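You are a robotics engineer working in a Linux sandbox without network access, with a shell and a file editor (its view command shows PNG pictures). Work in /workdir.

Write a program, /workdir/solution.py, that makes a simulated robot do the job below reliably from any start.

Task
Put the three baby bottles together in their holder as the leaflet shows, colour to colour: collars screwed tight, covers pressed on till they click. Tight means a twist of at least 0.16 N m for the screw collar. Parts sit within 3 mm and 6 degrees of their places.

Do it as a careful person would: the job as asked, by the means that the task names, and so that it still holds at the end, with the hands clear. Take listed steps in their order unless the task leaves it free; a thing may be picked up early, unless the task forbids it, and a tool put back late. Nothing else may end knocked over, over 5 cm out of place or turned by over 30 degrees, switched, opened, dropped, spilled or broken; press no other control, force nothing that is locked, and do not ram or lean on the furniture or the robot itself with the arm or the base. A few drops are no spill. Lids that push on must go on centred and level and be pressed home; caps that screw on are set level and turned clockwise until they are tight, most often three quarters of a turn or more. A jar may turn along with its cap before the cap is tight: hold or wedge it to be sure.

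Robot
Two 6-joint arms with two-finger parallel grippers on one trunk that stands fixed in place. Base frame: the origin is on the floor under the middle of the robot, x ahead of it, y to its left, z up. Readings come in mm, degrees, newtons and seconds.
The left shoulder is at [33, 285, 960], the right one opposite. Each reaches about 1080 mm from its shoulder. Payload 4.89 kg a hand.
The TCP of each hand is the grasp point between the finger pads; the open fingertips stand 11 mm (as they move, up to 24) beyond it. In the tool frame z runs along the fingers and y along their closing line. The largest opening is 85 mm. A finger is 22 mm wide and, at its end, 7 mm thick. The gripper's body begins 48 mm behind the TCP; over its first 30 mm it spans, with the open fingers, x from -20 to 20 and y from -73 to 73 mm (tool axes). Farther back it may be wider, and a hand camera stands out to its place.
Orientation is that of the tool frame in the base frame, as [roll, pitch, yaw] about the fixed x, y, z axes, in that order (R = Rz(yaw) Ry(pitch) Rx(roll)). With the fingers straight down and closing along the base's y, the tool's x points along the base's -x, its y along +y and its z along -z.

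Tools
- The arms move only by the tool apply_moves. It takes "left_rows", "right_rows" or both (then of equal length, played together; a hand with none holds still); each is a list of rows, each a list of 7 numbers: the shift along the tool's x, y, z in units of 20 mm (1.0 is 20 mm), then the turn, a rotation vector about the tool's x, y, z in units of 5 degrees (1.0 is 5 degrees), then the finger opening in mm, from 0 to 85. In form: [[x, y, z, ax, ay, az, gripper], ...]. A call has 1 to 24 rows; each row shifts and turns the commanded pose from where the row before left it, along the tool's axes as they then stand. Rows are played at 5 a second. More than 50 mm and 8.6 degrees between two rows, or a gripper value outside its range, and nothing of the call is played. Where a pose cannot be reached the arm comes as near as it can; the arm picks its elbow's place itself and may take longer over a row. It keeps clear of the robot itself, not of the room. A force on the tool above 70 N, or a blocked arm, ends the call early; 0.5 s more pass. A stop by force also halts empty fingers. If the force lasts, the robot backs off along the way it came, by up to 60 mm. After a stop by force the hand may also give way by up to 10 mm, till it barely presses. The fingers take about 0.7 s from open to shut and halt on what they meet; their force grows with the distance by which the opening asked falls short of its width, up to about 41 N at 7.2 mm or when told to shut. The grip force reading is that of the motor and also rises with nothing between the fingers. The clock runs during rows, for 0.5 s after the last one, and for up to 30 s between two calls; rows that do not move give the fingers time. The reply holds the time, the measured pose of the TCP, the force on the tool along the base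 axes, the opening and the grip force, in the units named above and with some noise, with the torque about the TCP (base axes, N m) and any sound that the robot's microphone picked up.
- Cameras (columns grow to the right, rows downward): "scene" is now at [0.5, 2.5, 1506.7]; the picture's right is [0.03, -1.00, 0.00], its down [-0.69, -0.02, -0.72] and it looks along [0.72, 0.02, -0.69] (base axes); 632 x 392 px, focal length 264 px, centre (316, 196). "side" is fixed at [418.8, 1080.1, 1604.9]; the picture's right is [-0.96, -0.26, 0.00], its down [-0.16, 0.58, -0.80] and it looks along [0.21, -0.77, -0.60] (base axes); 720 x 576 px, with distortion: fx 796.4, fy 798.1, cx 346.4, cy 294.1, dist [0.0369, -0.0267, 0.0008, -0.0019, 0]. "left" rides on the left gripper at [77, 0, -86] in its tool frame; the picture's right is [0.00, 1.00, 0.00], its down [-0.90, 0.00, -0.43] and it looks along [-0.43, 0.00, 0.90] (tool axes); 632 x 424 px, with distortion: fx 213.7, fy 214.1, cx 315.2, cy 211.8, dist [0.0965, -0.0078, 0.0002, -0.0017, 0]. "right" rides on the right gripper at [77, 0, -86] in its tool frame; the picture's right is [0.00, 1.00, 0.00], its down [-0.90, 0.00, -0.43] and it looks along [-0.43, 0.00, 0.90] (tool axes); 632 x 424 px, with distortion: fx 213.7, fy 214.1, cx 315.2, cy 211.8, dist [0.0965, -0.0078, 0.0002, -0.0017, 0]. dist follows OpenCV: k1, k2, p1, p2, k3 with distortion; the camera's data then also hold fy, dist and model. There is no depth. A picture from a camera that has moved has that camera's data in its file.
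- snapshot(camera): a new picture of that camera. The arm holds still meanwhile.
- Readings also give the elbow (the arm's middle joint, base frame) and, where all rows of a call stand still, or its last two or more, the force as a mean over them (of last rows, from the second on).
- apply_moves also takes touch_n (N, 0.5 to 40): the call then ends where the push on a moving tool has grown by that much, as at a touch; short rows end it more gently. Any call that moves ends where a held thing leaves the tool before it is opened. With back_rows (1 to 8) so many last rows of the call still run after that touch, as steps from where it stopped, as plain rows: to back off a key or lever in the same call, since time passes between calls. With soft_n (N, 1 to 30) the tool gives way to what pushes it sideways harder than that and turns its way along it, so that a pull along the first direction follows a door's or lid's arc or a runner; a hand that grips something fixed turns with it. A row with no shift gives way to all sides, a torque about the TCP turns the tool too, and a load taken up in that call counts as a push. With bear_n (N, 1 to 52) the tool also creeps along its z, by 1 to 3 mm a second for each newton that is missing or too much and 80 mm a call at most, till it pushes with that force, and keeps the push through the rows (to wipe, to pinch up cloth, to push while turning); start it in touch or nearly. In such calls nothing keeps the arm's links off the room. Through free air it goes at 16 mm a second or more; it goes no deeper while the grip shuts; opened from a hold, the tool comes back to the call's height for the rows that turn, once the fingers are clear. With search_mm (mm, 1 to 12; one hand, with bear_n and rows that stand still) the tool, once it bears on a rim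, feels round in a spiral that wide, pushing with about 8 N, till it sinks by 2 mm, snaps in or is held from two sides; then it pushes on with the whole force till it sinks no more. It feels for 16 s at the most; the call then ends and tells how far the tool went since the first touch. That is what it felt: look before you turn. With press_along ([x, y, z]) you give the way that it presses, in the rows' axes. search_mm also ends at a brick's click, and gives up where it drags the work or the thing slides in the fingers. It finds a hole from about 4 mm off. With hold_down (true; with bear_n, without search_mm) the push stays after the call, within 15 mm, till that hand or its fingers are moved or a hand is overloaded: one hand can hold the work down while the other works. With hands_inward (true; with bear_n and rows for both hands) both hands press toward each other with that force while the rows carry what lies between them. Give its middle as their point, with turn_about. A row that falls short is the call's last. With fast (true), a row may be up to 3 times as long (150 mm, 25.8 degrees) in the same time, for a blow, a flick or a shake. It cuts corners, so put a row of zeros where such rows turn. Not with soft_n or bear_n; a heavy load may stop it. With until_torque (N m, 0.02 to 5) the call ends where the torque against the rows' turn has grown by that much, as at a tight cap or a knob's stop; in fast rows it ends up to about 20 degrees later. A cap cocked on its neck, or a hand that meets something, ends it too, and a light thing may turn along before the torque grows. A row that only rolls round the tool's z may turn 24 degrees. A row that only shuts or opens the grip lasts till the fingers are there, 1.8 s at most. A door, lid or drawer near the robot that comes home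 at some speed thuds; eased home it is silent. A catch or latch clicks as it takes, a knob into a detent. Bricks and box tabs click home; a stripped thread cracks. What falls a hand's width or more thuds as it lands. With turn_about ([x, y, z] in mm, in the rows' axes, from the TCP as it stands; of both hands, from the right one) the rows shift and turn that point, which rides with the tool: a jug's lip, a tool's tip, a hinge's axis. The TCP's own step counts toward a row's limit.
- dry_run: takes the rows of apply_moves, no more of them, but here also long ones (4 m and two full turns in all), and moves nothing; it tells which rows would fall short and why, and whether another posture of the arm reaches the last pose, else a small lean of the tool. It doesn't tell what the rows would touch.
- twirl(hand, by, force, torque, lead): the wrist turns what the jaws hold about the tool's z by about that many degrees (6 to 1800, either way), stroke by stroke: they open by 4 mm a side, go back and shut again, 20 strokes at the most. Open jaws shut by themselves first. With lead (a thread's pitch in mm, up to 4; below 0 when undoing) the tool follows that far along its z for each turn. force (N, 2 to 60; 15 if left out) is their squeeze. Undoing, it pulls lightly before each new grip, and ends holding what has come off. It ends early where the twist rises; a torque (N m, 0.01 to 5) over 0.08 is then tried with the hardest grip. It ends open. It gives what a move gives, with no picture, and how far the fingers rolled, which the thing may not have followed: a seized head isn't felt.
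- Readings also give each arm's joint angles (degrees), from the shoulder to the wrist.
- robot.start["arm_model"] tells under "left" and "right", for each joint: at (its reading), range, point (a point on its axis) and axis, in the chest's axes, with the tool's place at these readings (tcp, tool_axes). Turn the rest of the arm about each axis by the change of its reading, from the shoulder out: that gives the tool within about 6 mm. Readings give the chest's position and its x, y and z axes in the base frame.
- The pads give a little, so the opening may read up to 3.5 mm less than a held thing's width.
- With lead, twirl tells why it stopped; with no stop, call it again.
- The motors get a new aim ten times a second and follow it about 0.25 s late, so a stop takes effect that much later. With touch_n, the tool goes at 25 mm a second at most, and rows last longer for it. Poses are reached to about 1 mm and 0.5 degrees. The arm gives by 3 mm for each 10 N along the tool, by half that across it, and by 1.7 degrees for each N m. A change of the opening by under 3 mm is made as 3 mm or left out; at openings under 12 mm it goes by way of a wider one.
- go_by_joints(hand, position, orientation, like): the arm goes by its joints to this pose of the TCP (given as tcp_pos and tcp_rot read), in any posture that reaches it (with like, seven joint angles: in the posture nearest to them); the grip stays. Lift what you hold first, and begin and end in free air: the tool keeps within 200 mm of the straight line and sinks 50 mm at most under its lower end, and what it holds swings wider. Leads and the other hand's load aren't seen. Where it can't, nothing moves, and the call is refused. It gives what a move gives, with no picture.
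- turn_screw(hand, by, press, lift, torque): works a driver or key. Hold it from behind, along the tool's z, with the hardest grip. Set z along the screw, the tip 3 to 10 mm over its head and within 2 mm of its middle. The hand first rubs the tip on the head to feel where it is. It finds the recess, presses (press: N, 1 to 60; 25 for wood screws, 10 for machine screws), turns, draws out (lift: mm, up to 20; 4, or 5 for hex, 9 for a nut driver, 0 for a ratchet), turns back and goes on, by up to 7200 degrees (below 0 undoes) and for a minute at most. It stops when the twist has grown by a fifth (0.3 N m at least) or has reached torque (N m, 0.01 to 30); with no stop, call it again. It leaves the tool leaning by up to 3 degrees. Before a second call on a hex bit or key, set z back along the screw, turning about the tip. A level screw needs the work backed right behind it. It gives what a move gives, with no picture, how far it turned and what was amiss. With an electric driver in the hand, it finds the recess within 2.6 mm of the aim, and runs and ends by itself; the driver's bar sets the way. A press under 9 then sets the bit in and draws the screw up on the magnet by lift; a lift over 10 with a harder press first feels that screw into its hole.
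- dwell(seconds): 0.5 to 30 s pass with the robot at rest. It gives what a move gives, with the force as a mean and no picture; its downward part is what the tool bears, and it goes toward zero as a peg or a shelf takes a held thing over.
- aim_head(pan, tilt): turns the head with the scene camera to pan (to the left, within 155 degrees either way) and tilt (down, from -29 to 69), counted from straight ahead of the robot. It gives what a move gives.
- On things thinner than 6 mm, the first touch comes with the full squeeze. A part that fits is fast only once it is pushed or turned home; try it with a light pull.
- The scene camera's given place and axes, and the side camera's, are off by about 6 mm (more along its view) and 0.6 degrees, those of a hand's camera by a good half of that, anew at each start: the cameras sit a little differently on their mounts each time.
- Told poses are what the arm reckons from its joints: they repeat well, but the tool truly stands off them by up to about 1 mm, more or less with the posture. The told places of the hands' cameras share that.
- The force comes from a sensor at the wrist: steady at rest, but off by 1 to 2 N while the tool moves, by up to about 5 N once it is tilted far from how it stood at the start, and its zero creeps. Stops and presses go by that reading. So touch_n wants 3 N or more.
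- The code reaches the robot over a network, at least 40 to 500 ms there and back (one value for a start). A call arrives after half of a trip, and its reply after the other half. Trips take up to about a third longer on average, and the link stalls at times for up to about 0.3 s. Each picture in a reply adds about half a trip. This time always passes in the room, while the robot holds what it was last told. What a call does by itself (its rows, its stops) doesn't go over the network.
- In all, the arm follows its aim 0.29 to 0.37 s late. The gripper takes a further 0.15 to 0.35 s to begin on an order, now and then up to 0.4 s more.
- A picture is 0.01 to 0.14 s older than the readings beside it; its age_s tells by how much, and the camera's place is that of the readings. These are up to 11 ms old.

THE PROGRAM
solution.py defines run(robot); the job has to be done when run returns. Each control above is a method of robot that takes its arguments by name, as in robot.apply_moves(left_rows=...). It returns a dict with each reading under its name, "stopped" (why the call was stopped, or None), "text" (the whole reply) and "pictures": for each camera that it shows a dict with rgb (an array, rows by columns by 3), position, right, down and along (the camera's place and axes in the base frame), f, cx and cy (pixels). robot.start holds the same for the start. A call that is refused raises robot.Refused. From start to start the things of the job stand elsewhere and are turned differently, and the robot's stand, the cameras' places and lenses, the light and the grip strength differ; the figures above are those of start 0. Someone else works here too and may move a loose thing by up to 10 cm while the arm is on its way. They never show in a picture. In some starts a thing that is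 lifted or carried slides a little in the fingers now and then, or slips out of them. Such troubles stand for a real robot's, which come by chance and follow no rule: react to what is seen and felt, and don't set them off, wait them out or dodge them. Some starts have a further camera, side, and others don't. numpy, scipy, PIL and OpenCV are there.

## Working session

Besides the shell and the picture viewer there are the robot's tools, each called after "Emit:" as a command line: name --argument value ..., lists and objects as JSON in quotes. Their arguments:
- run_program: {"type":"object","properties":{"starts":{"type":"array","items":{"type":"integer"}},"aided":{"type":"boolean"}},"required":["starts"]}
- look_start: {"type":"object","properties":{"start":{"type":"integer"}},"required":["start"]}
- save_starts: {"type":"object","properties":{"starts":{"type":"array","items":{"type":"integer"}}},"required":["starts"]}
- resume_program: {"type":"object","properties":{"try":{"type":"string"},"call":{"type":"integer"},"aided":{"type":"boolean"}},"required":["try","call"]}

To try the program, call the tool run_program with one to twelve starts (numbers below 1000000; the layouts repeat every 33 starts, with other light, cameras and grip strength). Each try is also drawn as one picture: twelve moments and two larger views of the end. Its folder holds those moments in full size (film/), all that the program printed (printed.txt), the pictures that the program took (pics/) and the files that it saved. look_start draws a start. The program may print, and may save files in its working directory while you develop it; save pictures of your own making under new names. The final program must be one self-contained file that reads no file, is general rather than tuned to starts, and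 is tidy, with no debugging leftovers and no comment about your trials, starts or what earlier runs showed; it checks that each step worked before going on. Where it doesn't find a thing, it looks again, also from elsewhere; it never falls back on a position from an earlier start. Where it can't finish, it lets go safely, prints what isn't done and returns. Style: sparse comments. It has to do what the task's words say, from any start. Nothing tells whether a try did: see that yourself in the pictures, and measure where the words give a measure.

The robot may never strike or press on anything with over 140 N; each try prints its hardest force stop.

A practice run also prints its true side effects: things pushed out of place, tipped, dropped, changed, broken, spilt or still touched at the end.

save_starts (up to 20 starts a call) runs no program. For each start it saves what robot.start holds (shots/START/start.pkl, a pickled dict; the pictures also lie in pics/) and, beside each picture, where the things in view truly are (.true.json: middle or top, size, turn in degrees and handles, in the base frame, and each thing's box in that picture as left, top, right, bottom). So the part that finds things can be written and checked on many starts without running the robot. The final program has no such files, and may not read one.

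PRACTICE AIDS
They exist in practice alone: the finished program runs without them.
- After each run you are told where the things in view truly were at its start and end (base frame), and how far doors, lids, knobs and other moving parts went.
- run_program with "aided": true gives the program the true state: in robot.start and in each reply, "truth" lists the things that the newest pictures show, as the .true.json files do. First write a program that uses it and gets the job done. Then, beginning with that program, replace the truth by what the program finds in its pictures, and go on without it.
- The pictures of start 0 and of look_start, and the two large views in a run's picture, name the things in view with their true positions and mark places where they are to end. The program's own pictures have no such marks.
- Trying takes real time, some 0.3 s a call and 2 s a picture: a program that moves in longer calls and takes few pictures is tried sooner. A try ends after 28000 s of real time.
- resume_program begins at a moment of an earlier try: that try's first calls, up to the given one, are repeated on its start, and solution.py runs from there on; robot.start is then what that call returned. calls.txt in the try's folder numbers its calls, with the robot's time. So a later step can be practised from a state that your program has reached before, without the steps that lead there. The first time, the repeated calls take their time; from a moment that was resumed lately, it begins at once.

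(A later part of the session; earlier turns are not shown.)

```bash
cd /workdir && sed -n 300,570p parts/p9_job.py; cat parts/pz_dev.py
```

```text
            self.sight_holder(view, colour)
        else:
            self.search(part)

    def lay_down(self, arm, goal):
        place, axes = self.hover(arm, lambda: goal)
        arm.feel(place - UP * 4, axes, 4, slow=10)
        DBG.note('laid', self, arm.place - place, arm.stopped, arm.force, arm.width)  # DEV
        self.search(self.let_go(arm, LOOK_RISE))

    def install(self, kind):
        """Puts one part of that kind onto its stack, or lays one down so that it can be."""
        scene = self.scene
        fitting = {part: [c for c in scene.waiting_for(kind) if colour_of(kind, c) == part.colour]
                   for part in sorted(scene.loose, key=lambda part: -part.tilt) if part.kind == kind}
        due = [part for part, colours in fitting.items() if colours]
        if not due:
            self.stalls[kind] += 2
            return self.hunt()
        for part in due:
            goals = {colour: scene.goal(kind, colour, part) for colour in fitting[part]}
            direct = next(plans(self.arms, part, scene.around(part), goals.values(), True), None)
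            way = direct or scene.detour(self.arms, part, goals.values())
            if way is None:
                continue
            _, pick, put = way
            DBG.note('plan' if direct else 'plan aside', self, part, pick.arm.hand, pick.hold.slant, pick.cost, put.cost, '' if direct else put.thing)  # DEV
            try:
                self.take(part, pick)
                if direct:
                    return self.insert(pick.arm, next(colour for colour, goal in goals.items() if goal[0] is put.thing))
                return self.lay_down(pick.arm, (put.thing, put.obstacles, put.rise))
            except Mishap:
                pick.arm.failures[kind, part.colour, pick.hold.slant] += 1
                raise
        self.stalls[kind] += 1
        self.draw_out(due[self.stalls[kind] % len(due)])

    def draw_out(self, part):
        """Drags a part that the fingers can't get round into the open, with their tips on it or in it."""
        top = part.skin(2)
        top = top[norm((top - part.heart)[:, :2], axis=1) < 12, 2].max(initial=part.lowest)
        spot = np.append(part.heart[:2], part.lowest + 4 if part.tilt > 150 else top)
        try:
            arm, place, axes = self.best_arm(part, self.scene.around(part), 0,
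                                             lambda arm: pressing_poses(arm.hand, spot, (12, 24, 36), range(0, 360, 30)))
            arm.opening, shift = 0.0, self.scene.way_into_open(part)
            DBG.note('nudge', self, part, arm.hand, shift, angle_between(axes[:, 2], -UP))  # DEV
            self.travel(arm, place + UP * 60, axes)
            arm.feel(place - UP * 8, axes, 4, slow=16)
            DBG.note('touching', self, arm.place - place, arm.stopped, arm.force)  # DEV
            arm.play(arm.line(arm.place + shift, axes, 5), bear_n=4, press_along=(-UP @ axes).tolist())
            DBG.note('dragged', self, arm.place - place, arm.stopped, arm.force)  # DEV
            arm.rise(LOOK_RISE)
        finally:
            self.search(part)

    def bring_holder_near(self):
        """Draws the holder toward the robot if a ring is too far away for screwing."""
        scene = self.scene
        shift = scene.holder_shift()
        if norm(shift) == 0:
            return
        ring = scene.stacks['pink'][0]
        pick = min((Stop(arm, Hold('ring', *GRIPS['ring'][0], slant), ring, scene.obstacles([ring]), (20,), LOOK_RISE)
                    for arm in self.arms for slant in (0, -15, 15)), key=lambda stop: stop.cost)
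        if pick.cost == np.inf:
            return
        arm, arm.opening = pick.arm, pick.opening
        DBG.note('drag', self, shift, arm.hand, pick.cost)  # DEV
        self.travel(arm, pick.above, pick.axes)
        if not self.sight_holder(arm.look(), 'pink') or not self.grasp(ring, pick):
            raise Mishap('the fingers missed the holder')
        before = arm.place
        arm.feel(arm.place + shift, arm.axes, 10)
        for thing in scene.built:
            thing.foot = thing.foot + (arm.place - before) * [1, 1, 0]
        arm.grip(pick.opening)
        arm.rise(LOOK_RISE)
        self.find_holder()

    # ---- screwing and pressing

    def best_arm(self, thing, obstacles, width, poses):
        """The arm and the pose, out of poses(arm), that are best for working on the thing."""
        choices = []
        for arm in self.arms:
            places, axes = map(np.array, zip(*poses(arm)))
            cost = appraise(arm, places, axes, obstacles, hand_points(width + 12 * (width > 0), width), 20)
            choices.append((cost.min() - 3 * (norm(arm.place - thing.foot) < 250), arm, places[cost.argmin()], axes[cost.argmin()]))
        cost, *choice = min(choices, key=lambda choice: choice[0])
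        if cost == np.inf:
            raise Mishap(f'the {thing.colour} {thing.kind} is out of reach')
        return choice

    def grip_collar(self, arm, collar, axes, height, width):
        """Shuts the fingers on the collar's body or upper step, and tells whether they are on it."""
        arm.roll_to(axes)
        place = collar.foot + UP * (height + finger_reach(width))
        arm.reach(np.append(place[:2], arm.place[2]), axes)
        for _ in range(3):
            arm.feel(place, axes, 5)
            arm.grip(0)
            DBG.note('on collar', self, arm.place - place, arm.width, arm.force, arm.moment)  # DEV
            excess = arm.width - width
            if -1.7 < excess < 2 and abs(arm.place[2] - place[2]) < 1.6:
                return True
            place = place + UP * np.sign(excess) * 1.3
            arm.grip(COLLAR_OPENING)
        return False

    def stroke(self, arm, collar, press, angle):
        """Turns the collar, pressing so that the bottle can't spin along; tells whether the twist rose."""
        slack, roll, width = arm.moment[2], arm.joints[5], arm.width
        arm.bear(press)
        DBG.note('bearing', self, arm.place - collar.foot, arm.width, arm.force, arm.moment)  # DEV
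        rolls = np.linspace(0, angle, 25)[1:]
        stopped = arm.play([(arm.place, arm.axes @ turn(UP * r)) for r in rolls], bear_n=press, until_torque=STOP_TWIST)
        held = 'torque' in arm.stopped if stopped else abs(arm.moment[2] - slack) > TIGHT_TWIST
        held = held and abs(arm.width - width) < 3
        self.turns[collar] = max(self.turns[collar] + (arm.joints[5] - roll) * MIRROR[arm.hand][1], 0)
        DBG.note('turned', self, arm.place - collar.foot, self.turns[collar], held, arm.width, arm.force, arm.moment)  # DEV
        collar.foot[2] = max(SET_DOWN['collar'] - self.turns[collar] / 360 * PITCH, HOME['collar'])
        arm.grip(COLLAR_OPENING)
        arm.rise(collar.foot[2] + 50 - arm.place[2])
        return held

    def screw(self, colour):
        stack = self.scene.stacks[colour]
        collar = stack[-1]
        place = collar.foot + UP * (COLLAR_STEP[0] + finger_reach(COLLAR_STEP[1]))
        arm, _, start = self.best_arm(collar, self.obstacles(stack), COLLAR_STEP[1], lambda arm: [(place, wound_back(arm.hand, place))])
        arm.opening = COLLAR_OPENING
        self.travel(arm, place + UP * 45, start)
        if not self.sight_holder(arm.look(), colour):
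            raise Mishap('the holder has been moved')
        for grip, press, angle in STROKES[self.turns[collar] > LEAST_TURN:]:
            if not self.grip_collar(arm, collar, start, *grip):
                break
            if self.stroke(arm, collar, press, angle):
                back = self.turns[collar] + 40
                if self.turns[collar] > LEAST_TURN:
                    self.fastened.add(collar)
                elif self.grip_collar(arm, collar, start @ turn(UP * back), *COLLAR_BODY):  # it jammed askew on the thread
                    self.stroke(arm, collar, 8, -back)
                break
        arm.rise(collar.foot[2] + 85 - arm.place[2])
        if collar not in self.fastened:
            if self.turns[collar] == 0:
                self.search(stack.pop())
            raise Mishap(f'the {colour} collar did not come tight')

    def press(self, colour):
        stack = self.scene.stacks[colour]
        cover = stack[-1]
        spot = cover.foot + UP * cover.shape.top
        arm, place, axes = self.best_arm(cover, self.obstacles(stack), 0, lambda arm: pressing_poses(arm.hand, spot))
        arm.opening = 0.0
        self.travel(arm, place + UP * 20, axes)
        arm.reach(place + UP * 15, axes)
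        arm.feel(place - UP * 6, axes, 6, slow=12)
        DBG.note('on cover', self, arm.place - place, arm.stopped, arm.force)  # DEV
        on_top = abs(arm.place[2] - place[2]) < 4
        for force in (34, 46):
            if on_top and cover not in self.fastened:
                arm.bear(force, 5)
                DBG.note('pressed', self, arm.place - place, arm.force, 'snap' in arm.text)  # DEV
                if 'snap' in arm.text or 'click' in arm.text:
                    cover.foot[2] = HOME['cover']
                    self.fastened.add(cover)
        arm.rise(30)
        if cover not in self.fastened:
            self.search(stack.pop())
            raise Mishap(f'the {colour} cover did not click')

    # ---- the whole

    def free_hand(self, arm):
        """Lays down what the hand still holds, or finds what it has lost."""
        if arm.hold is not None:
            part, obstacles = arm.load(), self.obstacles([arm.part])
            for tilt in sorted(LAID_AT[part.kind], key=lambda tilt: abs(tilt - arm.hold.taken_at)) + [part.tilt]:
                goals = [(Stop(arm, arm.hold, *goal[:2], (12,), goal[2]).cost, goal) for goal in self.scene.lay_downs(part, obstacles, tilt)]
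                cost, goal = min(goals, key=lambda choice: choice[0], default=(np.inf, None))
                if cost < np.inf:
                    return self.lay_down(arm, goal)
        elif arm.part is not None:
            part, arm.part = arm.part, None
            self.search(part)

    def inspect(self, kind):
        """Makes sure that the parts of this kind are all still on their stacks, before they are covered."""
        scene = self.scene
        views = self.look_around(scene.stacks['pink'][0].foot + UP * 90)
        fit(scene.built, views, (4, 2), SLIDING, scene.things)
        self.inspected.add(kind)
        for colour, stack in scene.stacks.items():
            if stack[-1].kind == kind:
                part = stack.pop()
                if not self.sight_on_stack(views, part, colour):
                    self.search(part)

    def next_step(self, kind):
        for arm in self.arms:
            if arm.part is not None:
                return lambda: self.free_hand(arm)
        fasten = dict(collar=self.screw, cover=self.press).get(kind)
        for colour, stack in self.scene.stacks.items():
            if fasten and stack[-1].kind == kind and stack[-1] not in self.fastened:
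                return lambda: fasten(colour)
        if self.scene.waiting_for(kind) and self.stalls[kind] < 5:
            self.inspected.discard(kind)
            return lambda: self.install(kind)
        if not fasten and kind not in self.inspected:
            return lambda: self.inspect(kind)
        return None

    def attempt(self, step, *arguments):
        try:
            step(*arguments)
        except Mishap as mishap:
            print(f'Note: {mishap}.')
            DBG.say('MISHAP', str(mishap))  # DEV

    def assemble(self):
        if self.scene.missing:
            self.attempt(self.hunt)
        self.attempt(self.bring_holder_near)
        for kind in ORDER:
            for _ in range(ATTEMPTS):
                step = self.next_step(kind)
                if step is None:
                    break
                DBG.checkpoint(self, not any(arm.part for arm in self.arms))  # DEV
                self.attempt(step)

    def withdraw(self):
        for arm in self.arms * 2:
            if arm.hold is not None:
                self.attempt(self.free_hand, arm)
        for arm in self.arms * 2:
            self.attempt(self.park, arm)

    def undone(self):
        if self.scene is None:
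            return ['nothing is assembled']
        left = []
        for colour, stack in self.scene.stacks.items():
            left += [f'{colour} {t.kind} not fast' for t in stack if t.kind in ('collar', 'cover') and t not in self.fastened]
            left += [f'no {kind} on the {colour} place' for kind in ORDER[len(stack) - 1:]]
        return left


def run(robot):
    job = Job(robot)
    DBG.begin(job)  # DEV
    for _ in range(3):
        if job.scene is None:
            job.attempt(job.survey)
    if job.scene is not None:
        job.assemble()
    job.withdraw()
    print('Not done: ' + '; '.join(job.undone()) + '.' if job.undone() else 'The three bottles are assembled.')


import re, pickle, time, traceback
np.set_printoptions(precision=1, suppress=True, linewidth=250)
KINDS = {'feeding bottle': 'bottle', 'vent tube': 'vent', 'rubber teat': 'teat', 'screw collar': 'collar', 'teat cover': 'cover', 'bottle holder': 'ring'}


class DBG:
    log, pics, truth, t, job, lines = [], [], None, 0, None, []

    @classmethod
    def begin(cls, job):
        cls.job, cls.t0 = job, time.time()

    @classmethod
    def say(cls, *a):
        cls.lines.append(f'{cls.t:6.1f} c{cls.calls} ' + ' '.join(cls.text(x) for x in a))
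    calls = -2

    @classmethod
    def text(cls, x):
        if isinstance(x, Thing):
            return f'<{x.colour} {x.kind} {x.middle} t{x.tilt:.0f} s{x.score:.2f}>'
        if isinstance(x, (list, tuple)):
            return '[' + ' '.join(cls.text(y) for y in x) + ']'
        if isinstance(x, (float, np.floating)) or isinstance(x, np.ndarray) and x.ndim == 0:
            return f'{float(x):.2f}'
        if isinstance(x, np.ndarray) and abs(x).max() < 1.5:
            return np.array2string(x, precision=2)
        return re.sub(r'stopped in row (\d+) \(\w+ hand\):', r'stop\1', str(x)).replace('the force on the tool changed by as much', 'touch')[:170 if isinstance(x, str) and 'force on the tool changed' not in x else 60 if not isinstance(x, str) else 12]

    @classmethod
    def reply(cls, arm, r):
        cls.t = r['time_s']
        cls.calls += 1
        extra = [l[:260] for l in r['text'].split('\n') if not l.startswith(('time_s', 'left_', 'right_', 'chest', 'head')) and l.strip() and 'joints allow' not in l]
        cls.log.append(('reply', cls.t, arm.hand, arm.place, arm.axes, arm.width, arm.force, arm.moment, extra))
        if cls.job and any('force on the tool changed' not in l for l in extra):
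            cls.say('   TEXT', *extra)

    @classmethod
    def picture(cls, arm, r):
        cls.calls += 1
        p = dict(r['pictures'][arm.hand])
        p['rgb'] = cv2.imencode('.png', p['rgb'])[1]
        cls.truth = r.get('truth')
        p.update(hand=arm.hand, tcp=arm.place, axes=arm.axes, width=float(arm.width), truth=cls.truth, mount=arm.camera.mount, gain=arm.camera.gain, t=cls.t)
        cls.pics.append(p)

    @classmethod
    def note(cls, tag, job, *a):
        cls.say(tag, *a)
        if job.scene and tag in ('survey', 'plan', 'plan aside', 'search'):
            cls.log.append(('scene', cls.t, tag, len(cls.pics), [(t.kind, t.colour, t.foot.copy(), t.axis.copy()) for t in job.scene.built + job.scene.loose]))

    @classmethod
    def fitted(cls, tag, view, before, after, axes=None, group=None):
        d = after.heart - before.heart
        if axes is not None:
            d = d @ axes
        true = [t for t in cls.truth or [] if KINDS.get(t['name']) == after.kind and after.kind != 'ring']
        err = ''
        if true:
            t = min(true, key=lambda t: norm(after.middle - t['centre']))
            err = f"err {after.middle - t['centre']} tilt {after.tilt:.0f}/{t['tilt']}"
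        cls.log.append(('fit', cls.t, tag, len(cls.pics) - 1, [(t.kind, t.colour, t.foot.copy(), t.axis.copy()) for t in group or [after]],
                        (before.foot.copy(), before.axis.copy()), after.score, after.seen, err))
        if tag != 'review' or after.seen > 30 and after.score < 0.6 * SURE[after.kind]:
            cls.say(f'   p{len(cls.pics) - 1}', tag, after.colour, after.kind, f's{after.score:.2f}/{after.seen:.0f}', 'd', np.round(d, 1), f'a{angle_between(before.axis, after.axis):.1f}', err)

    points, start = {}, None

    @classmethod
    def checkpoint(cls, job, busy):
        if not busy:
            return
        flat = lambda ts: [(t.kind, t.colour, t.foot.copy(), t.axis.copy()) for t in ts]
        if 'table' not in cls.points:
            cls.points['table'] = {k: (flat(v) if k == 'pegs' else np.float32(v) if isinstance(v, np.ndarray) else v) for k, v in vars(job.scene.table).items()}
        cls.points[cls.calls] = dict(stacks={c: flat(s) for c, s in job.scene.stacks.items()}, loose=flat(job.scene.loose),
                                     cams=[(a.camera.mount, a.camera.gain, a.opening) for a in job.arms], fastened=[(t.kind, t.colour) for t in job.fastened])
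        cls.say('CHECKPOINT')

    @classmethod
    def resume(cls, job):
        if cls.start is None:
            return False
        saved = pickle.load(open(cls.start[0] + '/points.pkl', 'rb'))
        p = saved[cls.start[1]]
        cls.calls = cls.start[1]
        table = Table.__new__(Table)
        table.__dict__.update(saved['table'])
        table.pegs = [Thing(*t) for t in table.pegs]
        job.scene = Scene(table, [Thing(*t) for t in p['loose']])
        job.scene.stacks = {c: [Thing(*t) for t in s] for c, s in p['stacks'].items()}
        for a, c in zip(job.arms, p['cams']):
            a.camera.mount, a.camera.gain, a.opening = c
        job.fastened = {t for t in job.scene.built if (t.kind, t.colour) in p.get('fastened', [])}
        return True

    @classmethod
    def end(cls):
        import gzip
        pickle.dump(cls.points, open('points.pkl', 'wb'))
        cls.say('END real', time.time() - cls.t0, 'cpu', time.process_time())
        open('trace.txt', 'w').write('\n'.join(cls.lines) + '\n')
        pickle.dump((cls.log, cls.pics), open('log.pkl', 'wb'))


_run = run
DROP_RATE = dict(bottle=0, vent=0, teat=0.55, collar=0.4, cover=0.4)
FORCE_NUDGE = True


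class Dropper:
    """Opens the fingers at a random moment of a carry."""

    def __init__(self, robot):
        self.robot, self.left, self.hold = robot, None, None
        self.rng = np.random.default_rng(int(abs(sum(robot.start['left_tcp_pos'])) * 10) + 1)

    def __getattr__(self, name):
        return getattr(self.robot, name)

    def apply_moves(self, **kw):
        key = 'left_rows' if 'left_rows' in kw else 'right_rows'
        arm, rows = DBG.job.arms[key == 'right_rows'], kw[key]
        if arm.hold is not None and arm.hold is not self.hold:
            self.hold, self.left = arm.hold, self.rng.integers(4, 42) if self.rng.random() < DROP_RATE[arm.part.kind] else None
        if arm.hold is None or self.left is None or len(kw) > 1:
            return self.robot.apply_moves(**kw)
        self.left -= len(rows)
        if self.left >= 0:
            return self.robot.apply_moves(**kw)
        at, self.left = len(rows) + self.left, None
        rows = [r[:6] + [r[6] if k < at else min(float(arm.width) + 14, 85)] for k, r in enumerate(rows[:at + 4])]
        self.robot.apply_moves(**{key: rows})
        DBG.calls += 1
        DBG.say('FORCED DROP', arm.part.colour, arm.part.kind)
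        return self.robot.apply_moves(**{key: [[0] * 6 + [arm.opening]]})


def forced_install(job, kind, install=Job.install, done=collections.Counter()):
    for part in job.scene.loose:
        if part.kind == kind and kind in ORDER[2:] and part.tilt > 45 and done[kind, part.colour] < 1:
            done[kind, part.colour] += 1
            return job.draw_out(part)
    if kind == 'teat' and not done['nipple']:
        done['nipple'], part = 1, next(t for t in job.scene.loose if t.kind == 'teat')
        keep, GRIPS['teat'] = GRIPS['teat'], GRIPS['teat'][1:]
        way = job.scene.detour(job.arms, part, [])
        GRIPS['teat'] = keep
        if way:
            DBG.note('plan aside', job, part, way[1].hold.slant, way[2].thing)
            job.take(part, way[1])
            return job.lay_down(way[1].arm, (way[2].thing, way[2].obstacles, way[2].rise))
    return install(job, kind)


def run(robot):
    if FORCE_NUDGE:
        Job.install = forced_install
    if DROP_RATE:
        robot = Dropper(robot)
    if DBG.start is not None:
        Job.survey = lambda job: DBG.resume(job)
    try:
        _run(robot)
    except Exception:
        DBG.say('CRASH'); DBG.lines += traceback.format_exc().split('\n')
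        raise
    finally:
        DBG.end()
```

```bash
cd /workdir && cat sm.py show.py t_find2.py ed.py build.py; ls runs/026_start37 runs/026_start37/film | head -40
```

```text
import sys,glob,re
for d in sorted(glob.glob(f'/workdir/runs/{sys.argv[1]}_start*'),key=lambda d:int(d.split('start')[1])):
    try: T=open(d+'/trace.txt').read().split('\n')
    except FileNotFoundError: print(d,'no trace'); continue
    print('==',d.split('/')[-1],T[-2][:50])
    out=[]
    for l in T:
        if re.search('FORCED|MISHAP|CRASH|search|aside|drag|thud|crack|nudge|touching|dragged',l):
            k=re.sub(r'^ *[\d.]+ c\d+ +','',l)[:110]
            if out and out[-1][1]==k: out[-1][2]+=1
            else: out.append([' '.join(l.split()[:2]),k,1])
    for a,k,n in out[:int(sys.argv[2]) if len(sys.argv)>2 else 10]: print('  ',a,k,f'x{n}' if n>1 else '')
import dev; from dev import *
# show.py run pic[:tag[:zoom]] ...
L,P=run_log(sys.argv[1]); ims=[]
for a in sys.argv[2:]:
    i,*r=a.split(':'); i=int(i); v=run_view(P,i); tag=r[0] if r else ''
    fits=[l for l in L if l[0]=='fit' and l[3]==i and (tag in ('','all') or l[2]==tag)]
    if tag in ('','all','none'):
        T=[Thing(*t) for l in fits if l[2] not in ('stack','hold') for t in l[4]] if tag!='none' else []
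        im=draw(v,T,1) if T else np.ascontiguousarray(v.pic['rgb'][:,:,::-1])
        if tag=='all': im[v.clear==0]=im[v.clear==0]//2+np.uint8([0,60,0])
        ims.append(cv2.resize(im,(632,424)))
    else:
        T=[Thing(*t) for t in fits[-1][4]]; pad=float(r[1]) if len(r)>1 else 1.3
        im=crop(v,T[-1],424,tag=='hold',pad,T); ims.append(cv2.copyMakeBorder(im,0,0,104,104,0))
sheet(ims,min(2,len(ims)))
import dev; from dev import *
# t_find2.py part nparts [runs..]: replays the survey of recorded aided runs against the truth
def survey_of(run):
    L,P=run_log(run); cams={h:Camera() for h in HANDS}; V=[]; T={}
    for p in P[:12]:
        p=dict(p); p['rgb']=cv2.imdecode(p['rgb'],1); v=View(p,cams[p['hand']],(p['tcp'],p['axes']),p['width']); v.pic=p; v.hand=p['hand']; V.append(v)
        for t in p['truth'] or []:
            if t['name'] in KIND and not any(k[0]==t['name'] and norm(np.subtract(k[1:],t['centre']))<12 for k in T): T[(t['name'],*t['centre'])]=t
    for h in HANDS: balance([v for v in V if v.hand==h])
    table=Table(V); calibrate(find(V,RINGS+PARTS[-6:],table,thorough=False),V,table,(6,4,3,2)); table=Table(V)
    things=find(V,RINGS+PARTS,table); C=list(dev.CANDS); calibrate(things,V,table,(3,2,2))
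    return V,table,things,list(T.values()),C
if __name__=='__main__':
    runs=sys.argv[3:] or [os.path.basename(d) for d in sorted(glob.glob('runs/02[2-9]_start*')+glob.glob('runs/0[3-9]?_start*')) if os.path.exists(d+'/log.pkl')]
    for run in runs[int(sys.argv[1])::int(sys.argv[2])]:
        V,table,things,T,C=survey_of(run); out=[]
        for t in T:
            c=[x for x in things if x.kind==KIND[t['name']]]; b=min(c,key=lambda x:norm(x.middle-t['centre']))
            if norm(b.middle-t['centre'])>3.5 or abs(b.tilt-t['tilt'])>8: out.append((b.kind,t['centre'],t['tilt'],(b.middle-t['centre']).round(),round(b.tilt),round(b.score,2)))
        print(run,len(things),len(T),'low %.2f'%min(x.score/SURE[x.kind] for x in things),out,flush=True)
def sub(f,a,b,n=1):
    f='/workdir/parts/'+f; s=open(f).read(); assert s.count(a)>=1,(f,a); open(f,'w').write(s.replace(a,b,n))
def between(f,a,b,new):
    f='/workdir/parts/'+f; s=open(f).read(); i=s.index(a); j=s.index(b,i+1) if b else len(s); open(f,'w').write(s[:i]+new+s[j:])
H,S,G,V,F,N,P,C,A,J,D='p0_head.py p1_shapes.py p2_hand.py p3_view.py p4_fit.py p5_find.py p6_plan.py p7_scene.py p8_arm.py p9_job.py pz_dev.py'.split()
import glob,re,sys
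final='final' in sys.argv
fs=[f for f in sorted(glob.glob('/workdir/parts/p*.py')) if not (final and 'pz_' in f)]
s=''.join(open(f).read() for f in fs)
if final: s=''.join(l for l in s.splitlines(True) if not l.rstrip().endswith('# DEV')); s=re.sub(r'\n{4,}','\n\n\n',s)
if 'resume' in sys.argv: s+=f"\nDBG.start = ({glob.glob('/workdir/runs/'+sys.argv[2]+'*')[0]!r}, {sys.argv[3]})\n"
compile(s,'s','exec'); open('/workdir/solution.py','w').write(s); print(len(s.splitlines()),'lines')
runs/026_start37:
calls.txt
film
film.png
log.pkl
pics
points.pkl
printed.txt
solution.py
trace.txt

runs/026_start37/film:
00_0s.png
01_36s.png
02_102s.png
03_162s.png
04_229s.png
05_329s.png
06_461s.png
07_638s.png
08_836s.png
09_1031s.png
10_1212s.png
11_1415s.png
```

```bash
cd /workdir && grep -v " stack \|CHECK" runs/026_start37/trace.txt | cut -c1-170 | awk '$1>985 && $1<1200' | head -60
```

```text
 985.6 c509    TEXT heard: snap
 985.6 c509 pressed [ 0.7 -0.4 -2.2] [-2.8  3.2 32. ] True
 988.5 c511 plan <pink cover [795.4 342.4 771. ] t0 s0.82> left 0 0.42 0.32 
 992.6 c514    p89 target pink cover s0.77/102 d [-0.4 -0.5  0. ] a0.0 err [-0.1 -0.1  0. ] tilt 0/0
 999.8 c518 at part [-0.04  0.43  0.16] None
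1002.1 c519 gripped 48.00 [-0.2  1.3  0.3]
1005.8 c522 FORCED DROP pink cover
1010.7 c523 MISHAP the cover slipped out of the fingers
1030.8 c532    p93 placed pink cover s0.23/366 d [-4.9  1.6 -6.4] a13.5 err [ 9.1  0.8 -5.4] tilt 13/29
1030.8 c532 search 1 []
1088.5 c565    p109 placed pink cover s0.21/409 d [-4.6 -0.6 -4.2] a11.2 err [ 9.4 -1.4 -3.2] tilt 11/29
1124.2 c582 search hunt [[cover pink]]
1182.5 c615    p133 placed pink cover s0.20/413 d [-4.4 -0.5 -3.6] a11.5 err [ 9.6 -1.3 -2.6] tilt 12/29
```

```bash
cd /workdir && cat dev.py; python show.py 026_start37 90:none 91:none 92:none 93:none
```

```text
import glob,pickle,sys,time,os
_src=''.join(open(f).read() for f in sorted(glob.glob('/workdir/parts/p*.py')))
open('/tmp/all.py','w').write(_src)
exec(compile(_src,'/tmp/all.py','exec'))
np.set_printoptions(precision=2, suppress=True, linewidth=200)
def rpy(r): return Rotation.from_euler('xyz', r, degrees=True).as_matrix()
def load_views(path,cams=None,sel=None):
    L=pickle.load(open(path,'rb')); cams=cams or {h:Camera() for h in HANDS}; V=[]
    for i,p in enumerate(L):
        if sel is not None and i not in sel: continue
        v=View(p,cams[p['hand']],(np.array(p['tcp']),rpy(p['rot'])),p['width']); v.hand=p['hand']; v.pic=p; v.i=i; V.append(v)
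    return V,cams
def draw(view,things,scale=3,box=None,held=False,span=2):
    global DEV
    DEV=[]
    for t in things: match_edges(view,t,span,held=held)
    D=DEV; DEV=None
    im=np.ascontiguousarray(view.pic['rgb'][:,:,::-1])
    if box is None: box=(0,0,im.shape[1],im.shape[0])
    x0,y0,x1,y1=box
    M=np.array([[scale,0,(-x0+.5)*scale-.5],[0,scale,(-y0+.5)*scale-.5]],float)
    im=cv2.warpAffine(im,M,(int((x1-x0)*scale),int((y1-y0)*scale)),flags=cv2.INTER_CUBIC)
    for d in D:
        for p,a,o,s in zip(d[3],d[4],d[6],d[7]):
            q=M@[*p,1]; q2=M@[*(p+a*o),1]
            if s>.2: cv2.line(im,tuple(np.int32(q*16)),tuple(np.int32(q2*16)),(0,255,255),1,cv2.LINE_AA,4)
            cv2.circle(im,tuple(np.int32(q*16)),16,(0,0,255) if s>.2 else (255,0,0),-1,cv2.LINE_AA,4)
    return im
def crop(view,t,px=300,held=False,pad=1.15,things=None):
    c=view.project(t.middle[None])[0]; r=t.shape.reach[-1]/2*view.focal[0]/max(20,((t.middle-view.eye)@view.axes[2]))*pad
    im=draw(view,things or [t],px/(2*r),(c[0]-r,c[1]-r,c[0]+r,c[1]+r),held)
    return cv2.resize(im,(px,px))
def sheet(ims,cols,name='/workdir/v/a.png'):
    ims=list(ims)
    while len(ims)%cols: ims.append(np.zeros_like(ims[0]))
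    cv2.imwrite(name,np.vstack([np.hstack(ims[i:i+cols]) for i in range(0,len(ims),cols)]))
KIND={'feeding bottle':'bottle','vent tube':'vent','rubber teat':'teat','screw collar':'collar','teat cover':'cover'}
def truth_things(T):
    out=[];n={}
    for t in T:
        c=np.array(t['centre'])
        if t['name']=='bottle holder':
            for k,col in enumerate(COLOURS):
                p=c+heading(t["yaw"])*86*(k-1); o=Thing('ring',col,[p[0],p[1],752]); o.ttilt=0; o.true=o.middle; out.append(o)
        elif t['name'] in KIND:
            k=KIND[t['name']]; i=n.get(k,0); n[k]=i+1
            o=Thing(k,{'vent':'blue','teat':'beige'}.get(k,COLOURS[i%3]),c-UP*SHAPES[k].top/2); o.ttilt=t['tilt']; o.true=c; out.append(o)
    return out
def from_truth(o,V):
    best=None
    for az in (range(0,360,45 if o.ttilt<40 else 20) if o.ttilt>2 else [0]):
        ax=heading(az,o.ttilt); t=Thing(o.kind,o.colour,o.true-ax*o.shape.top/2,ax)
        vs=sorted([v for v in V if v.sees(v.project(t.middle[None]))[0]],key=lambda v:norm(v.eye-t.middle))[:5]
        fit(t,vs,(6,4,2),np.array([4,4,4,10,10.]) if o.ttilt>2 else np.array([4,4,4,.1,.1]))
        if best is None or t.score>best.score: best=t
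    best.true=o.true; best.ttilt=o.ttilt
    return best
SETS={s:f'/workdir/runs/011_start{s}/log.pkl' for s in (0,1,2,4,5,6,8,9,10,11,12,13)}; SETS[7]='/workdir/runs/010_start7/log.pkl'
def all_truth(s): return json.load(open(f'/workdir/shots/{s}/pics/000_scene.true.json'))
import json
def survey(s,cal=True):
    V,cams=load_views(SETS[s])
    for h in HANDS: balance([v for v in V if v.hand==h])
    T=None
    if cal:
        TT,m,sw=pickle.load(open('/workdir/cal3.pkl','rb'))[s]
        for h in HANDS: cams[h].mount=m[h]
        for v,w in zip(V,sw): v.sway=w; v.aim()
        T=[]
        for k,c,f,a,tilt,true in TT:
            t=Thing(k,c,f,a); t.ttilt=tilt; t.true=true; T.append(t)
    return V,cams,T
def show_maps(v):
    out=np.zeros(v.raw.shape,np.float32)
    for k,c in dict(green=(0,255,0),pink=(200,80,255),yellow=(0,255,255),blue=(255,60,0),beige=(20,50,80),rubber=(235,205,175),mat=(90,70,30),glass=(50,50,50),cloth=(0,0,150)).items(): out+=v.map(k)[...,None]/255*np.float32(c)
    return np.uint8(np.clip(out,0,255))
def found(s):
    V,cams,T=survey(s); TT,m,sw=pickle.load(open(f'/workdir/v/found{s}.pkl','rb'))
    for h in HANDS: cams[h].mount=m[h]
    for v,w in zip(V,sw): v.sway=w; v.aim()
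    return V,cams,T,[Thing(*t) for t in TT]
def run_log(name):
    if os.path.isdir(f"/workdir/runs/{name}"): return pickle.load(open(f"/workdir/runs/{name}/log.pkl","rb"))
    d=sorted(glob.glob(f'/workdir/runs/{name}*'))[0]; return pickle.load(open(d+'/log.pkl','rb'))
def run_view(P,i):
    p=dict(P[i]); p['rgb']=cv2.imdecode(p['rgb'],1); c=Camera(); c.mount=P[max(i,min(12,len(P)-1))]['mount'] if i>=12 else next((q['mount'] for q in P[12:] if q['hand']==p['hand']),p['mount']); c.gain=next((q['gain'] for q in P[12:] if q['hand']==p['hand']),p['gain'])
    v=View(p,c,(p['tcp'],p['axes']),p['width']); v.pic=p; v.hand=p['hand']; return v
```

View /workdir/v/a.png

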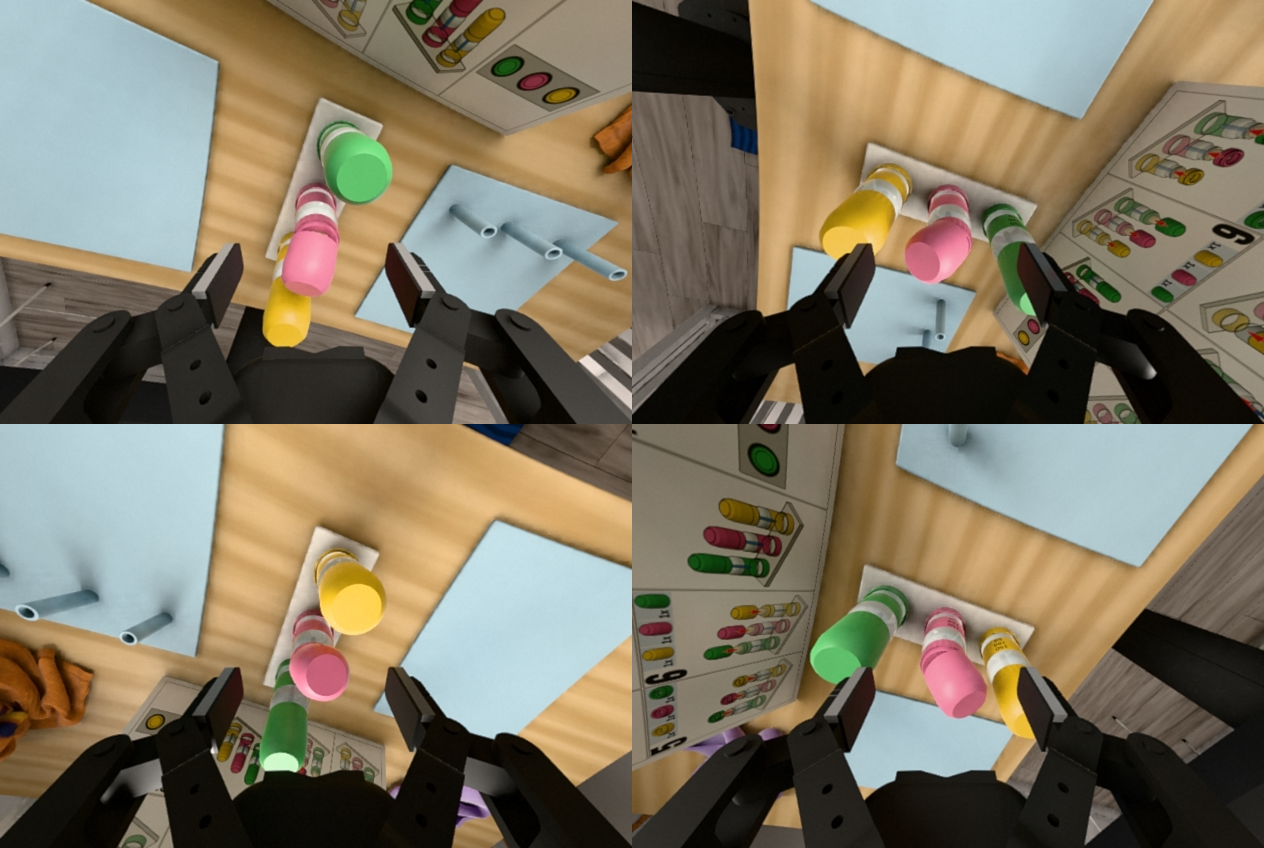

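```bash
cd /workdir && grep -v " stack \|CHECK" runs/026_start46/trace.txt | cut -c1-170 | awk '$1>560 && $1<1100' | head -90
```

```text
 575.1 c265 search 1 [<beige teat [ 744.2 -392.4  767.8] t1 s1.04>]
 575.1 c265 plan <beige teat [ 744.2 -392.4  767.8] t1 s1.04> right 0 0.31 0.82 
 580.4 c268    p60 target beige teat s0.99/87 d [ 0.3 -0.1  0.4] a0.8 err [ 0.4 -0.5  0.2] tilt 0/0
 588.2 c272 at part [ 0.11 -0.32 -0.29] None
 590.4 c273 gripped 22.10 [ 1.2 -1.   0.6]
 597.8 c277    p61 hold beige teat s0.85/76 d [-0.4  0.3  0.3] a0.4 err [ 0.4  0.2 -0.4] tilt 0/1
 597.8 c277    p61 holder blue vent s0.49/149 d [-0.6  1.3  0.2] a0.0 err [ 1.  -0.6  0.8] tilt 0/0
 599.7 c279 FORCED DROP beige teat
 602.9 c280 MISHAP the teat slipped out of the fingers
 624.8 c289    p65 placed beige teat s1.00/333 d [-0.9  0.2  1.1] a0.2 err [ 0.1 -0.4  0.9] tilt 0/0
 624.8 c289 nudge <beige teat [763.  -60.3 753.7] t113 s0.93> right [60.  0.  0.] 0.00
 634.5 c292 touching [ 0.8  0.1 -4.4] stop22 touch [ 1.  -0.2  0.9]
 637.9 c293 dragged [ 60.2  -0.  -14.5] None [ 0.9 -0.5  0.3]
 662.6 c304 search 1 [<beige teat [775.3 -58.3 753.2] t113 s0.93>]
 662.6 c304 nudge <beige teat [775.3 -58.3 753.2] t113 s0.93> right [60.  0.  0.] 0.00
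 673.5 c307 touching [ 0.1  0.7 -3.3] stop22 touch [ 0.8 -0.3  0.8]
 676.9 c308 dragged [ 59.8   1.2 -11.1] None [ 1.  -0.3  0.2]
 701.1 c319 search 1 [<beige teat [799.2 -47.3 753.1] t112 s0.90>]
 701.1 c319 nudge <beige teat [799.2 -47.3 753.1] t112 s0.90> right [60.  0.  0.] 0.00
 712.1 c322 touching [-0.4  0.  -4.2] stop22 touch [ 1.  -0.3  1. ]
 715.6 c323 dragged [ 59.6  -0.2 -10.2] None [ 0.3 -0.5  0.1]
 739.4 c334 search 1 [<beige teat [835.2 -29.4 762.5] t7 s0.70>]
 739.4 c334 plan <beige teat [835.2 -29.4 762.5] t7 s0.70> left 0 2.11 0.95 
 755.0 c339    p78 target beige teat s0.63/88 d [ 0.4 -0.1  0. ] a0.4 err [ 6.6 -4.5 10.5] tilt 7/113
 762.8 c343 at part [-1.02 -0.15  1.47] None
 765.1 c344 gripped 22.90 [-4.4  3.4 10.3]
 770.6 c348    p79 hold beige teat s0.44/84 d [0.2 1.7 3.3] a17.7 err [4.7 0.5 8.8] tilt 18/106
 770.6 c348    p79 holder blue vent s0.46/152 d [ 0.1  0.6 -0. ] a0.0 err [1.7 0.3 0.7] tilt 0/0
 773.3 c350    p80 hold beige teat s0.53/72 d [-4.3 -0.2  7.5] a9.8 err [ 2.1 -3.   1. ] tilt 10/106
 773.3 c350    p80 holder blue vent s0.45/96 d [-0.8 -0.2  0.1] a0.0 err [0.9 0.1 0.8] tilt 0/0
 776.0 c352    p81 hold beige teat s0.47/66 d [ 0.   0.1 -0.4] a0.6 err [-0.4 -3.7  1.8] tilt 1/106
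 776.0 c352    p81 holder blue vent s0.22/8 d [-1.5  0.3 -0. ] a0.0 err [-0.6  0.4  0.8] tilt 0/0
 781.4 c357 FORCED DROP beige teat
 784.1 c358 MISHAP the teat slipped out of the fingers
 797.4 c366    p85 placed beige teat s0.12/364 d [ 0.2  3.1 17.8] a6.6 err [ 46.9  37.8 -41.4] tilt 7/124
 797.4 c366 search 1 [<beige teat [658.6 -91.9 754.6] t113 s0.56>]
 797.4 c366 plan <beige teat [658.6 -91.9 754.6] t113 s0.56> left 75 13.29 15.64 
 805.2 c369    p86 target beige teat s0.11/102 d [-0.3 -0.2 -0. ] a0.2 err [-11.6   1.9 -69.4] tilt 113/117
 822.9 c378 search 1 []
 894.6 c411    p106 placed beige teat s0.13/225 d [-1.4 -1.5 20.7] a6.0 err [73.  40.3 20.5] tilt 6/0
 934.3 c429 search hunt []
 934.3 c429 MISHAP a teat has been moved
 960.9 c438 search 1 [<beige teat [977.8  98.2 755.6] t111 s0.56>]
 960.9 c438 MISHAP the beige teat is out of reach
 981.7 c447 search 1 [<beige teat [975.7  83.7 762.6] t174 s0.61>]
 981.7 c447 MISHAP the beige teat is out of reach
1001.7 c456    p126 placed beige teat s1.01/264 d [ 0.7 -0.3  0.6] a1.4 err [1.8 0.2 0.4] tilt 1/0
1001.7 c456    p126 placed beige teat s1.06/260 d [-0.4  0.5  0.5] a0.1 err [0.9 0.2 0.3] tilt 0/0
1001.7 c456 plan <pink collar [ 593.2 -133.3  756.5] t16 s0.73> left 0 1.70 0.21 
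1006.5 c459    p127 target pink collar s0.71/170 d [1.  0.6 0.2] a0.8 err [1.3 1.3 0.7] tilt 16/16
1013.1 c463 at part [-0.4 -0.7 34.6] stop5 touch 
1035.7 c473 search 1 [<pink collar [ 592.9 -133.7  756.7] t17 s0.81>]
1035.7 c473 MISHAP the fingers missed the collar
1035.7 c473 plan <pink collar [ 592.9 -133.7  756.7] t17 s0.81> right 0 1.33 1.41 
1049.8 c478    p132 target pink collar s0.77/170 d [-0.8  0.3  0.2] a0.5 err [1.1 0.6 0.9] tilt 17/17
1057.6 c482 at part [-0.37 -0.24  0.61] None
1059.7 c483 gripped 48.40 [ 1.8  0.2 -0.3]
1062.0 c485 FORCED DROP pink collar
1065.9 c486 MISHAP the collar slipped out of the fingers
1079.5 c494 search 1 [<pink collar [ 570.6 -188.1  758.9] t179 s0.72>]
1079.5 c494 nudge <pink collar [ 570.6 -188.1  758.9] t179 s0.72> right [30. 52.  0.] 0.00
1089.3 c497 touching [ 0.9  0.2 -5.7] stop22 touch [ 0.7 -0.6  1. ]
1092.7 c498 dragged [29.6 51.7 -5.6] None [-0.6 -3.   3.8]
```

```bash
cd /workdir && python t_find2.py 0 1 026_start44; python sm.py 026 14
```

```text
026_start44 17 15 low 1.08 [('teat', [493.0, -320.0, 765.0], 19, array([107.,  30.,   3.]), 0, np.float64(1.12))]
== 026_start34 1158.3 c552 END real 810.47 cpu 96.93
   346.5 c163 plan aside <beige teat [ 657.2 -262.4  767.8] t0 s1.13> 0 <beige teat [ 678.  -174.   768.8] t0 s0.00> 
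   428.9 c191 search 1 [<beige teat [ 680.4 -171.7  767.6] t1 s1.14>] 
   485.6 c223 FORCED DROP beige teat 
   489.9 c224 MISHAP the teat slipped out of the fingers 
   511.2 c234 search 1 [<beige teat [ 680.4 -170.5  767.5] t0 s1.17>] 
   588.2 c269 FORCED DROP beige teat 
   591.5 c270 MISHAP the teat slipped out of the fingers 
   607.2 c278 search 1 [<beige teat [ 853.5 -191.5  759.4] t1 s0.96>] 
   633.3 c293 FORCED DROP beige teat 
   636.5 c294 MISHAP the teat slipped out of the fingers 
   964.6 c449 search 1 [<green cover [515.  196.9 763. ] t0 s0.70>] 
   964.6 c449 MISHAP a cover has been moved 
   1031.2 c486 FORCED DROP yellow cover 
   1035.5 c487 MISHAP the cover slipped out of the fingers 
== 026_start37 1414.7 c733 END real 965.76 cpu 134.49
   230.9 c119 plan aside <blue vent [ 696.6 -276.3  760.8] t77 s0.71> right -75 1.07 0.46 <blue vent [ 604.  -474.   753.7]  
   292.2 c147 search 1 [<blue vent [ 603.4 -473.8  753.1] t77 s0.77>] 
   388.2 c200 plan aside <beige teat [ 702.  -159.6  767.8] t0 s1.01> 0 <beige teat [ 682.  -216.   768.8] t0 s0.00> 
   422.7 c208 FORCED DROP beige teat 
   426.2 c209 MISHAP the teat slipped out of the fingers 
   448.2 c219 search 1 [<beige teat [ 702.5 -159.8  767.2] t1 s1.10>] 
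   675.7 c350 FORCED DROP green collar 
   679.2 c351 MISHAP the collar slipped out of the fingers 
   781.6 c403 FORCED DROP pink collar 
   785.1 c404 MISHAP the collar slipped out of the fingers 
   926.5 c476 FORCED DROP green cover 
   931.5 c477 MISHAP the cover slipped out of the fingers 
   945.3 c485 search 1 [<green cover [752.3 238.3 771. ] t0 s0.81>] 
   1005.8 c522 FORCED DROP pink cover 
== 026_start43 1072.5 c520 END real 725.51 cpu 84.13
   324.7 c160 plan aside <beige teat [ 873.5 -254.6  767.8] t1 s0.96> 0 <beige teat [ 780.  -480.   760.8] t0 s0.00> 
   356.4 c170 FORCED DROP beige teat 
   360.2 c171 MISHAP the teat slipped out of the fingers 
   377.7 c180 search 1 [<beige teat [ 846.9 -490.9  753. ] t108 s1.03>] 
   377.7 c180 nudge <beige teat [ 846.9 -490.9  753. ] t108 s1.03> right [-60.   0.   0.] 0.00 
   387.9 c183 touching [ 0.8 -0.  -2.6] stop22 touch [-1.1  0.4  1.1] 
   391.3 c184 dragged [-59.8  -0.3 -15. ] None [-0.5 -0.5  0.4] 
   413.5 c195 search 1 [<beige teat [ 845.1 -492.6  752.9] t111 s1.00>] 
   413.5 c195 plan aside <beige teat [ 845.1 -492.6  752.9] t111 s1.00> right 90 2.19 9.40 <beige teat [ 746.  -334.   775.9 
   469.9 c222 search 1 [<beige teat [ 745.7 -347.3  767.3] t2 s1.09>] 
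   496.5 c238 FORCED DROP beige teat 
   499.8 c239 MISHAP the teat slipped out of the fingers 
   574.9 c279 FORCED DROP beige teat 
   578.9 c280 MISHAP the teat slipped out of the fingers 
== 026_start44 1361.2 c668 END real 910.84 cpu 144.22
   176.9 c77 search hunt [[teat beige]] 
   305.4 c144 plan aside <blue vent [ 734.7 -210.5  760.5] t77 s0.76> left 90 7.99 0.90 <blue vent [778.   74.  753.7] t77 s 
   375.5 c173 search 1 [<blue vent [787.1  82.4 752.9] t77 s0.71>] 
   412.4 c192 plan aside <blue vent [ 833.6 -422.1  756.9] t70 s0.85> right 90 3.35 1.03 <blue vent [ 690.  -526.   753.7] t 
   480.8 c221 search 1 [<blue vent [ 690.1 -525.   753. ] t77 s0.77>] 
   579.2 c271 plan aside <beige teat [ 600.3 -290.3  767.8] t0 s1.12> 0 <beige teat [ 676.  -298.   768.8] t0 s0.00> 
   657.6 c302 search 1 [<beige teat [ 681.1 -294.3  767.4] t0 s1.10>] 
   678.7 c316 FORCED DROP beige teat 
   682.2 c317 MISHAP the teat slipped out of the fingers 
   790.6 c377 search hunt [] 
   859.9 c416 FORCED DROP pink collar 
   864.3 c417 MISHAP the collar slipped out of the fingers 
   881.9 c426 search 1 [<pink collar [ 566.9 -173.2  755.5] t12 s0.78>] 
   905.3 c440 FORCED DROP green collar 
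== 026_start45 1542.2 c742 END real 964.06 cpu 130.58
   341.1 c162 plan aside <beige teat [ 658.8 -323.9  767.8] t0 s1.09> 0 <beige teat [ 748.  -430.   760.8] t0 s0.00> 
   424.4 c194 search 1 [<beige teat [ 750.4 -432.3  760.5] t1 s1.03>] 
   441.1 c204 FORCED DROP beige teat 
   444.0 c205 MISHAP the teat slipped out of the fingers 
   465.2 c215 search 1 [<beige teat [ 750.  -353.3  773.2] t25 s0.63>] 
   489.5 c228 FORCED DROP beige teat 
   493.5 c229 MISHAP the teat slipped out of the fingers 
   512.4 c238 search 1 [<beige teat [573.6 228.3 752.8] t113 s0.98>] 
   512.4 c238 nudge <beige teat [573.6 228.3 752.8] t113 s0.98> right [-30. -52.   0.] 0.00 
   522.3 c241 touching [-0.2 -0.  -2.2] stop21 touch [ 0.1 -1.1 -0.1] 
   525.7 c242 dragged [-29.5 -51.7 -10.7] None [ 0.7 -0.9 -0.7] 
   549.3 c253 search 1 [<beige teat [567.  197.3 753. ] t114 s1.02>] 
   549.3 c253 plan aside <beige teat [567.  197.3 753. ] t114 s1.02> right 90 8.91 8.41 <beige teat [572.   -2.  767.9] t32  
   613.8 c281 search 1 [<beige teat [587.7  -2.2 761.1] t0 s0.96>] 
== 026_start46 1503.3 c695 END real 1109.49 cpu 147.96
   345.3 c166 plan aside <beige teat [ 541.1 -397.5  764.5] t15 s0.86> 0 <beige teat [ 736.  -314.   768.8] t0 s0.00> 
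   388.3 c176 FORCED DROP beige teat 
   391.7 c177 MISHAP the teat slipped out of the fingers 
   410.4 c186 search 1 [<beige teat [ 697.8 -443.4  752.7] t113 s1.00>] 
   410.4 c186 nudge <beige teat [ 697.8 -443.4  752.7] t113 s1.00> right [-15.5 -58.    0. ] 0.00 
   420.3 c189 touching [-0.  -0.1 -2.7] stop22 touch [ 0.2 -0.2  1.1] 
   423.7 c190 dragged [-15.4 -57.7  -9.4] None [0.8 0.7 0.6] 
   445.6 c201 search 1 [<beige teat [ 679.4 -482.5  761.2] t3 s0.87>] 
   505.7 c235 FORCED DROP beige teat 
   510.5 c236 MISHAP the teat slipped out of the fingers 
   533.0 c245 search 1 [<beige teat [763.  -60.3 753.7] t113 s0.93>] 
   555.2 c256 FORCED DROP beige teat 
   558.9 c257 MISHAP the teat slipped out of the fingers 
   575.1 c265 search 1 [<beige teat [ 744.2 -392.4  767.8] t1 s1.04>] 
```

```bash
cd /workdir && python show.py 026_start46 74:none 76:none 78:all 85:none 86:all 127:all
```

```text
(no output)
```

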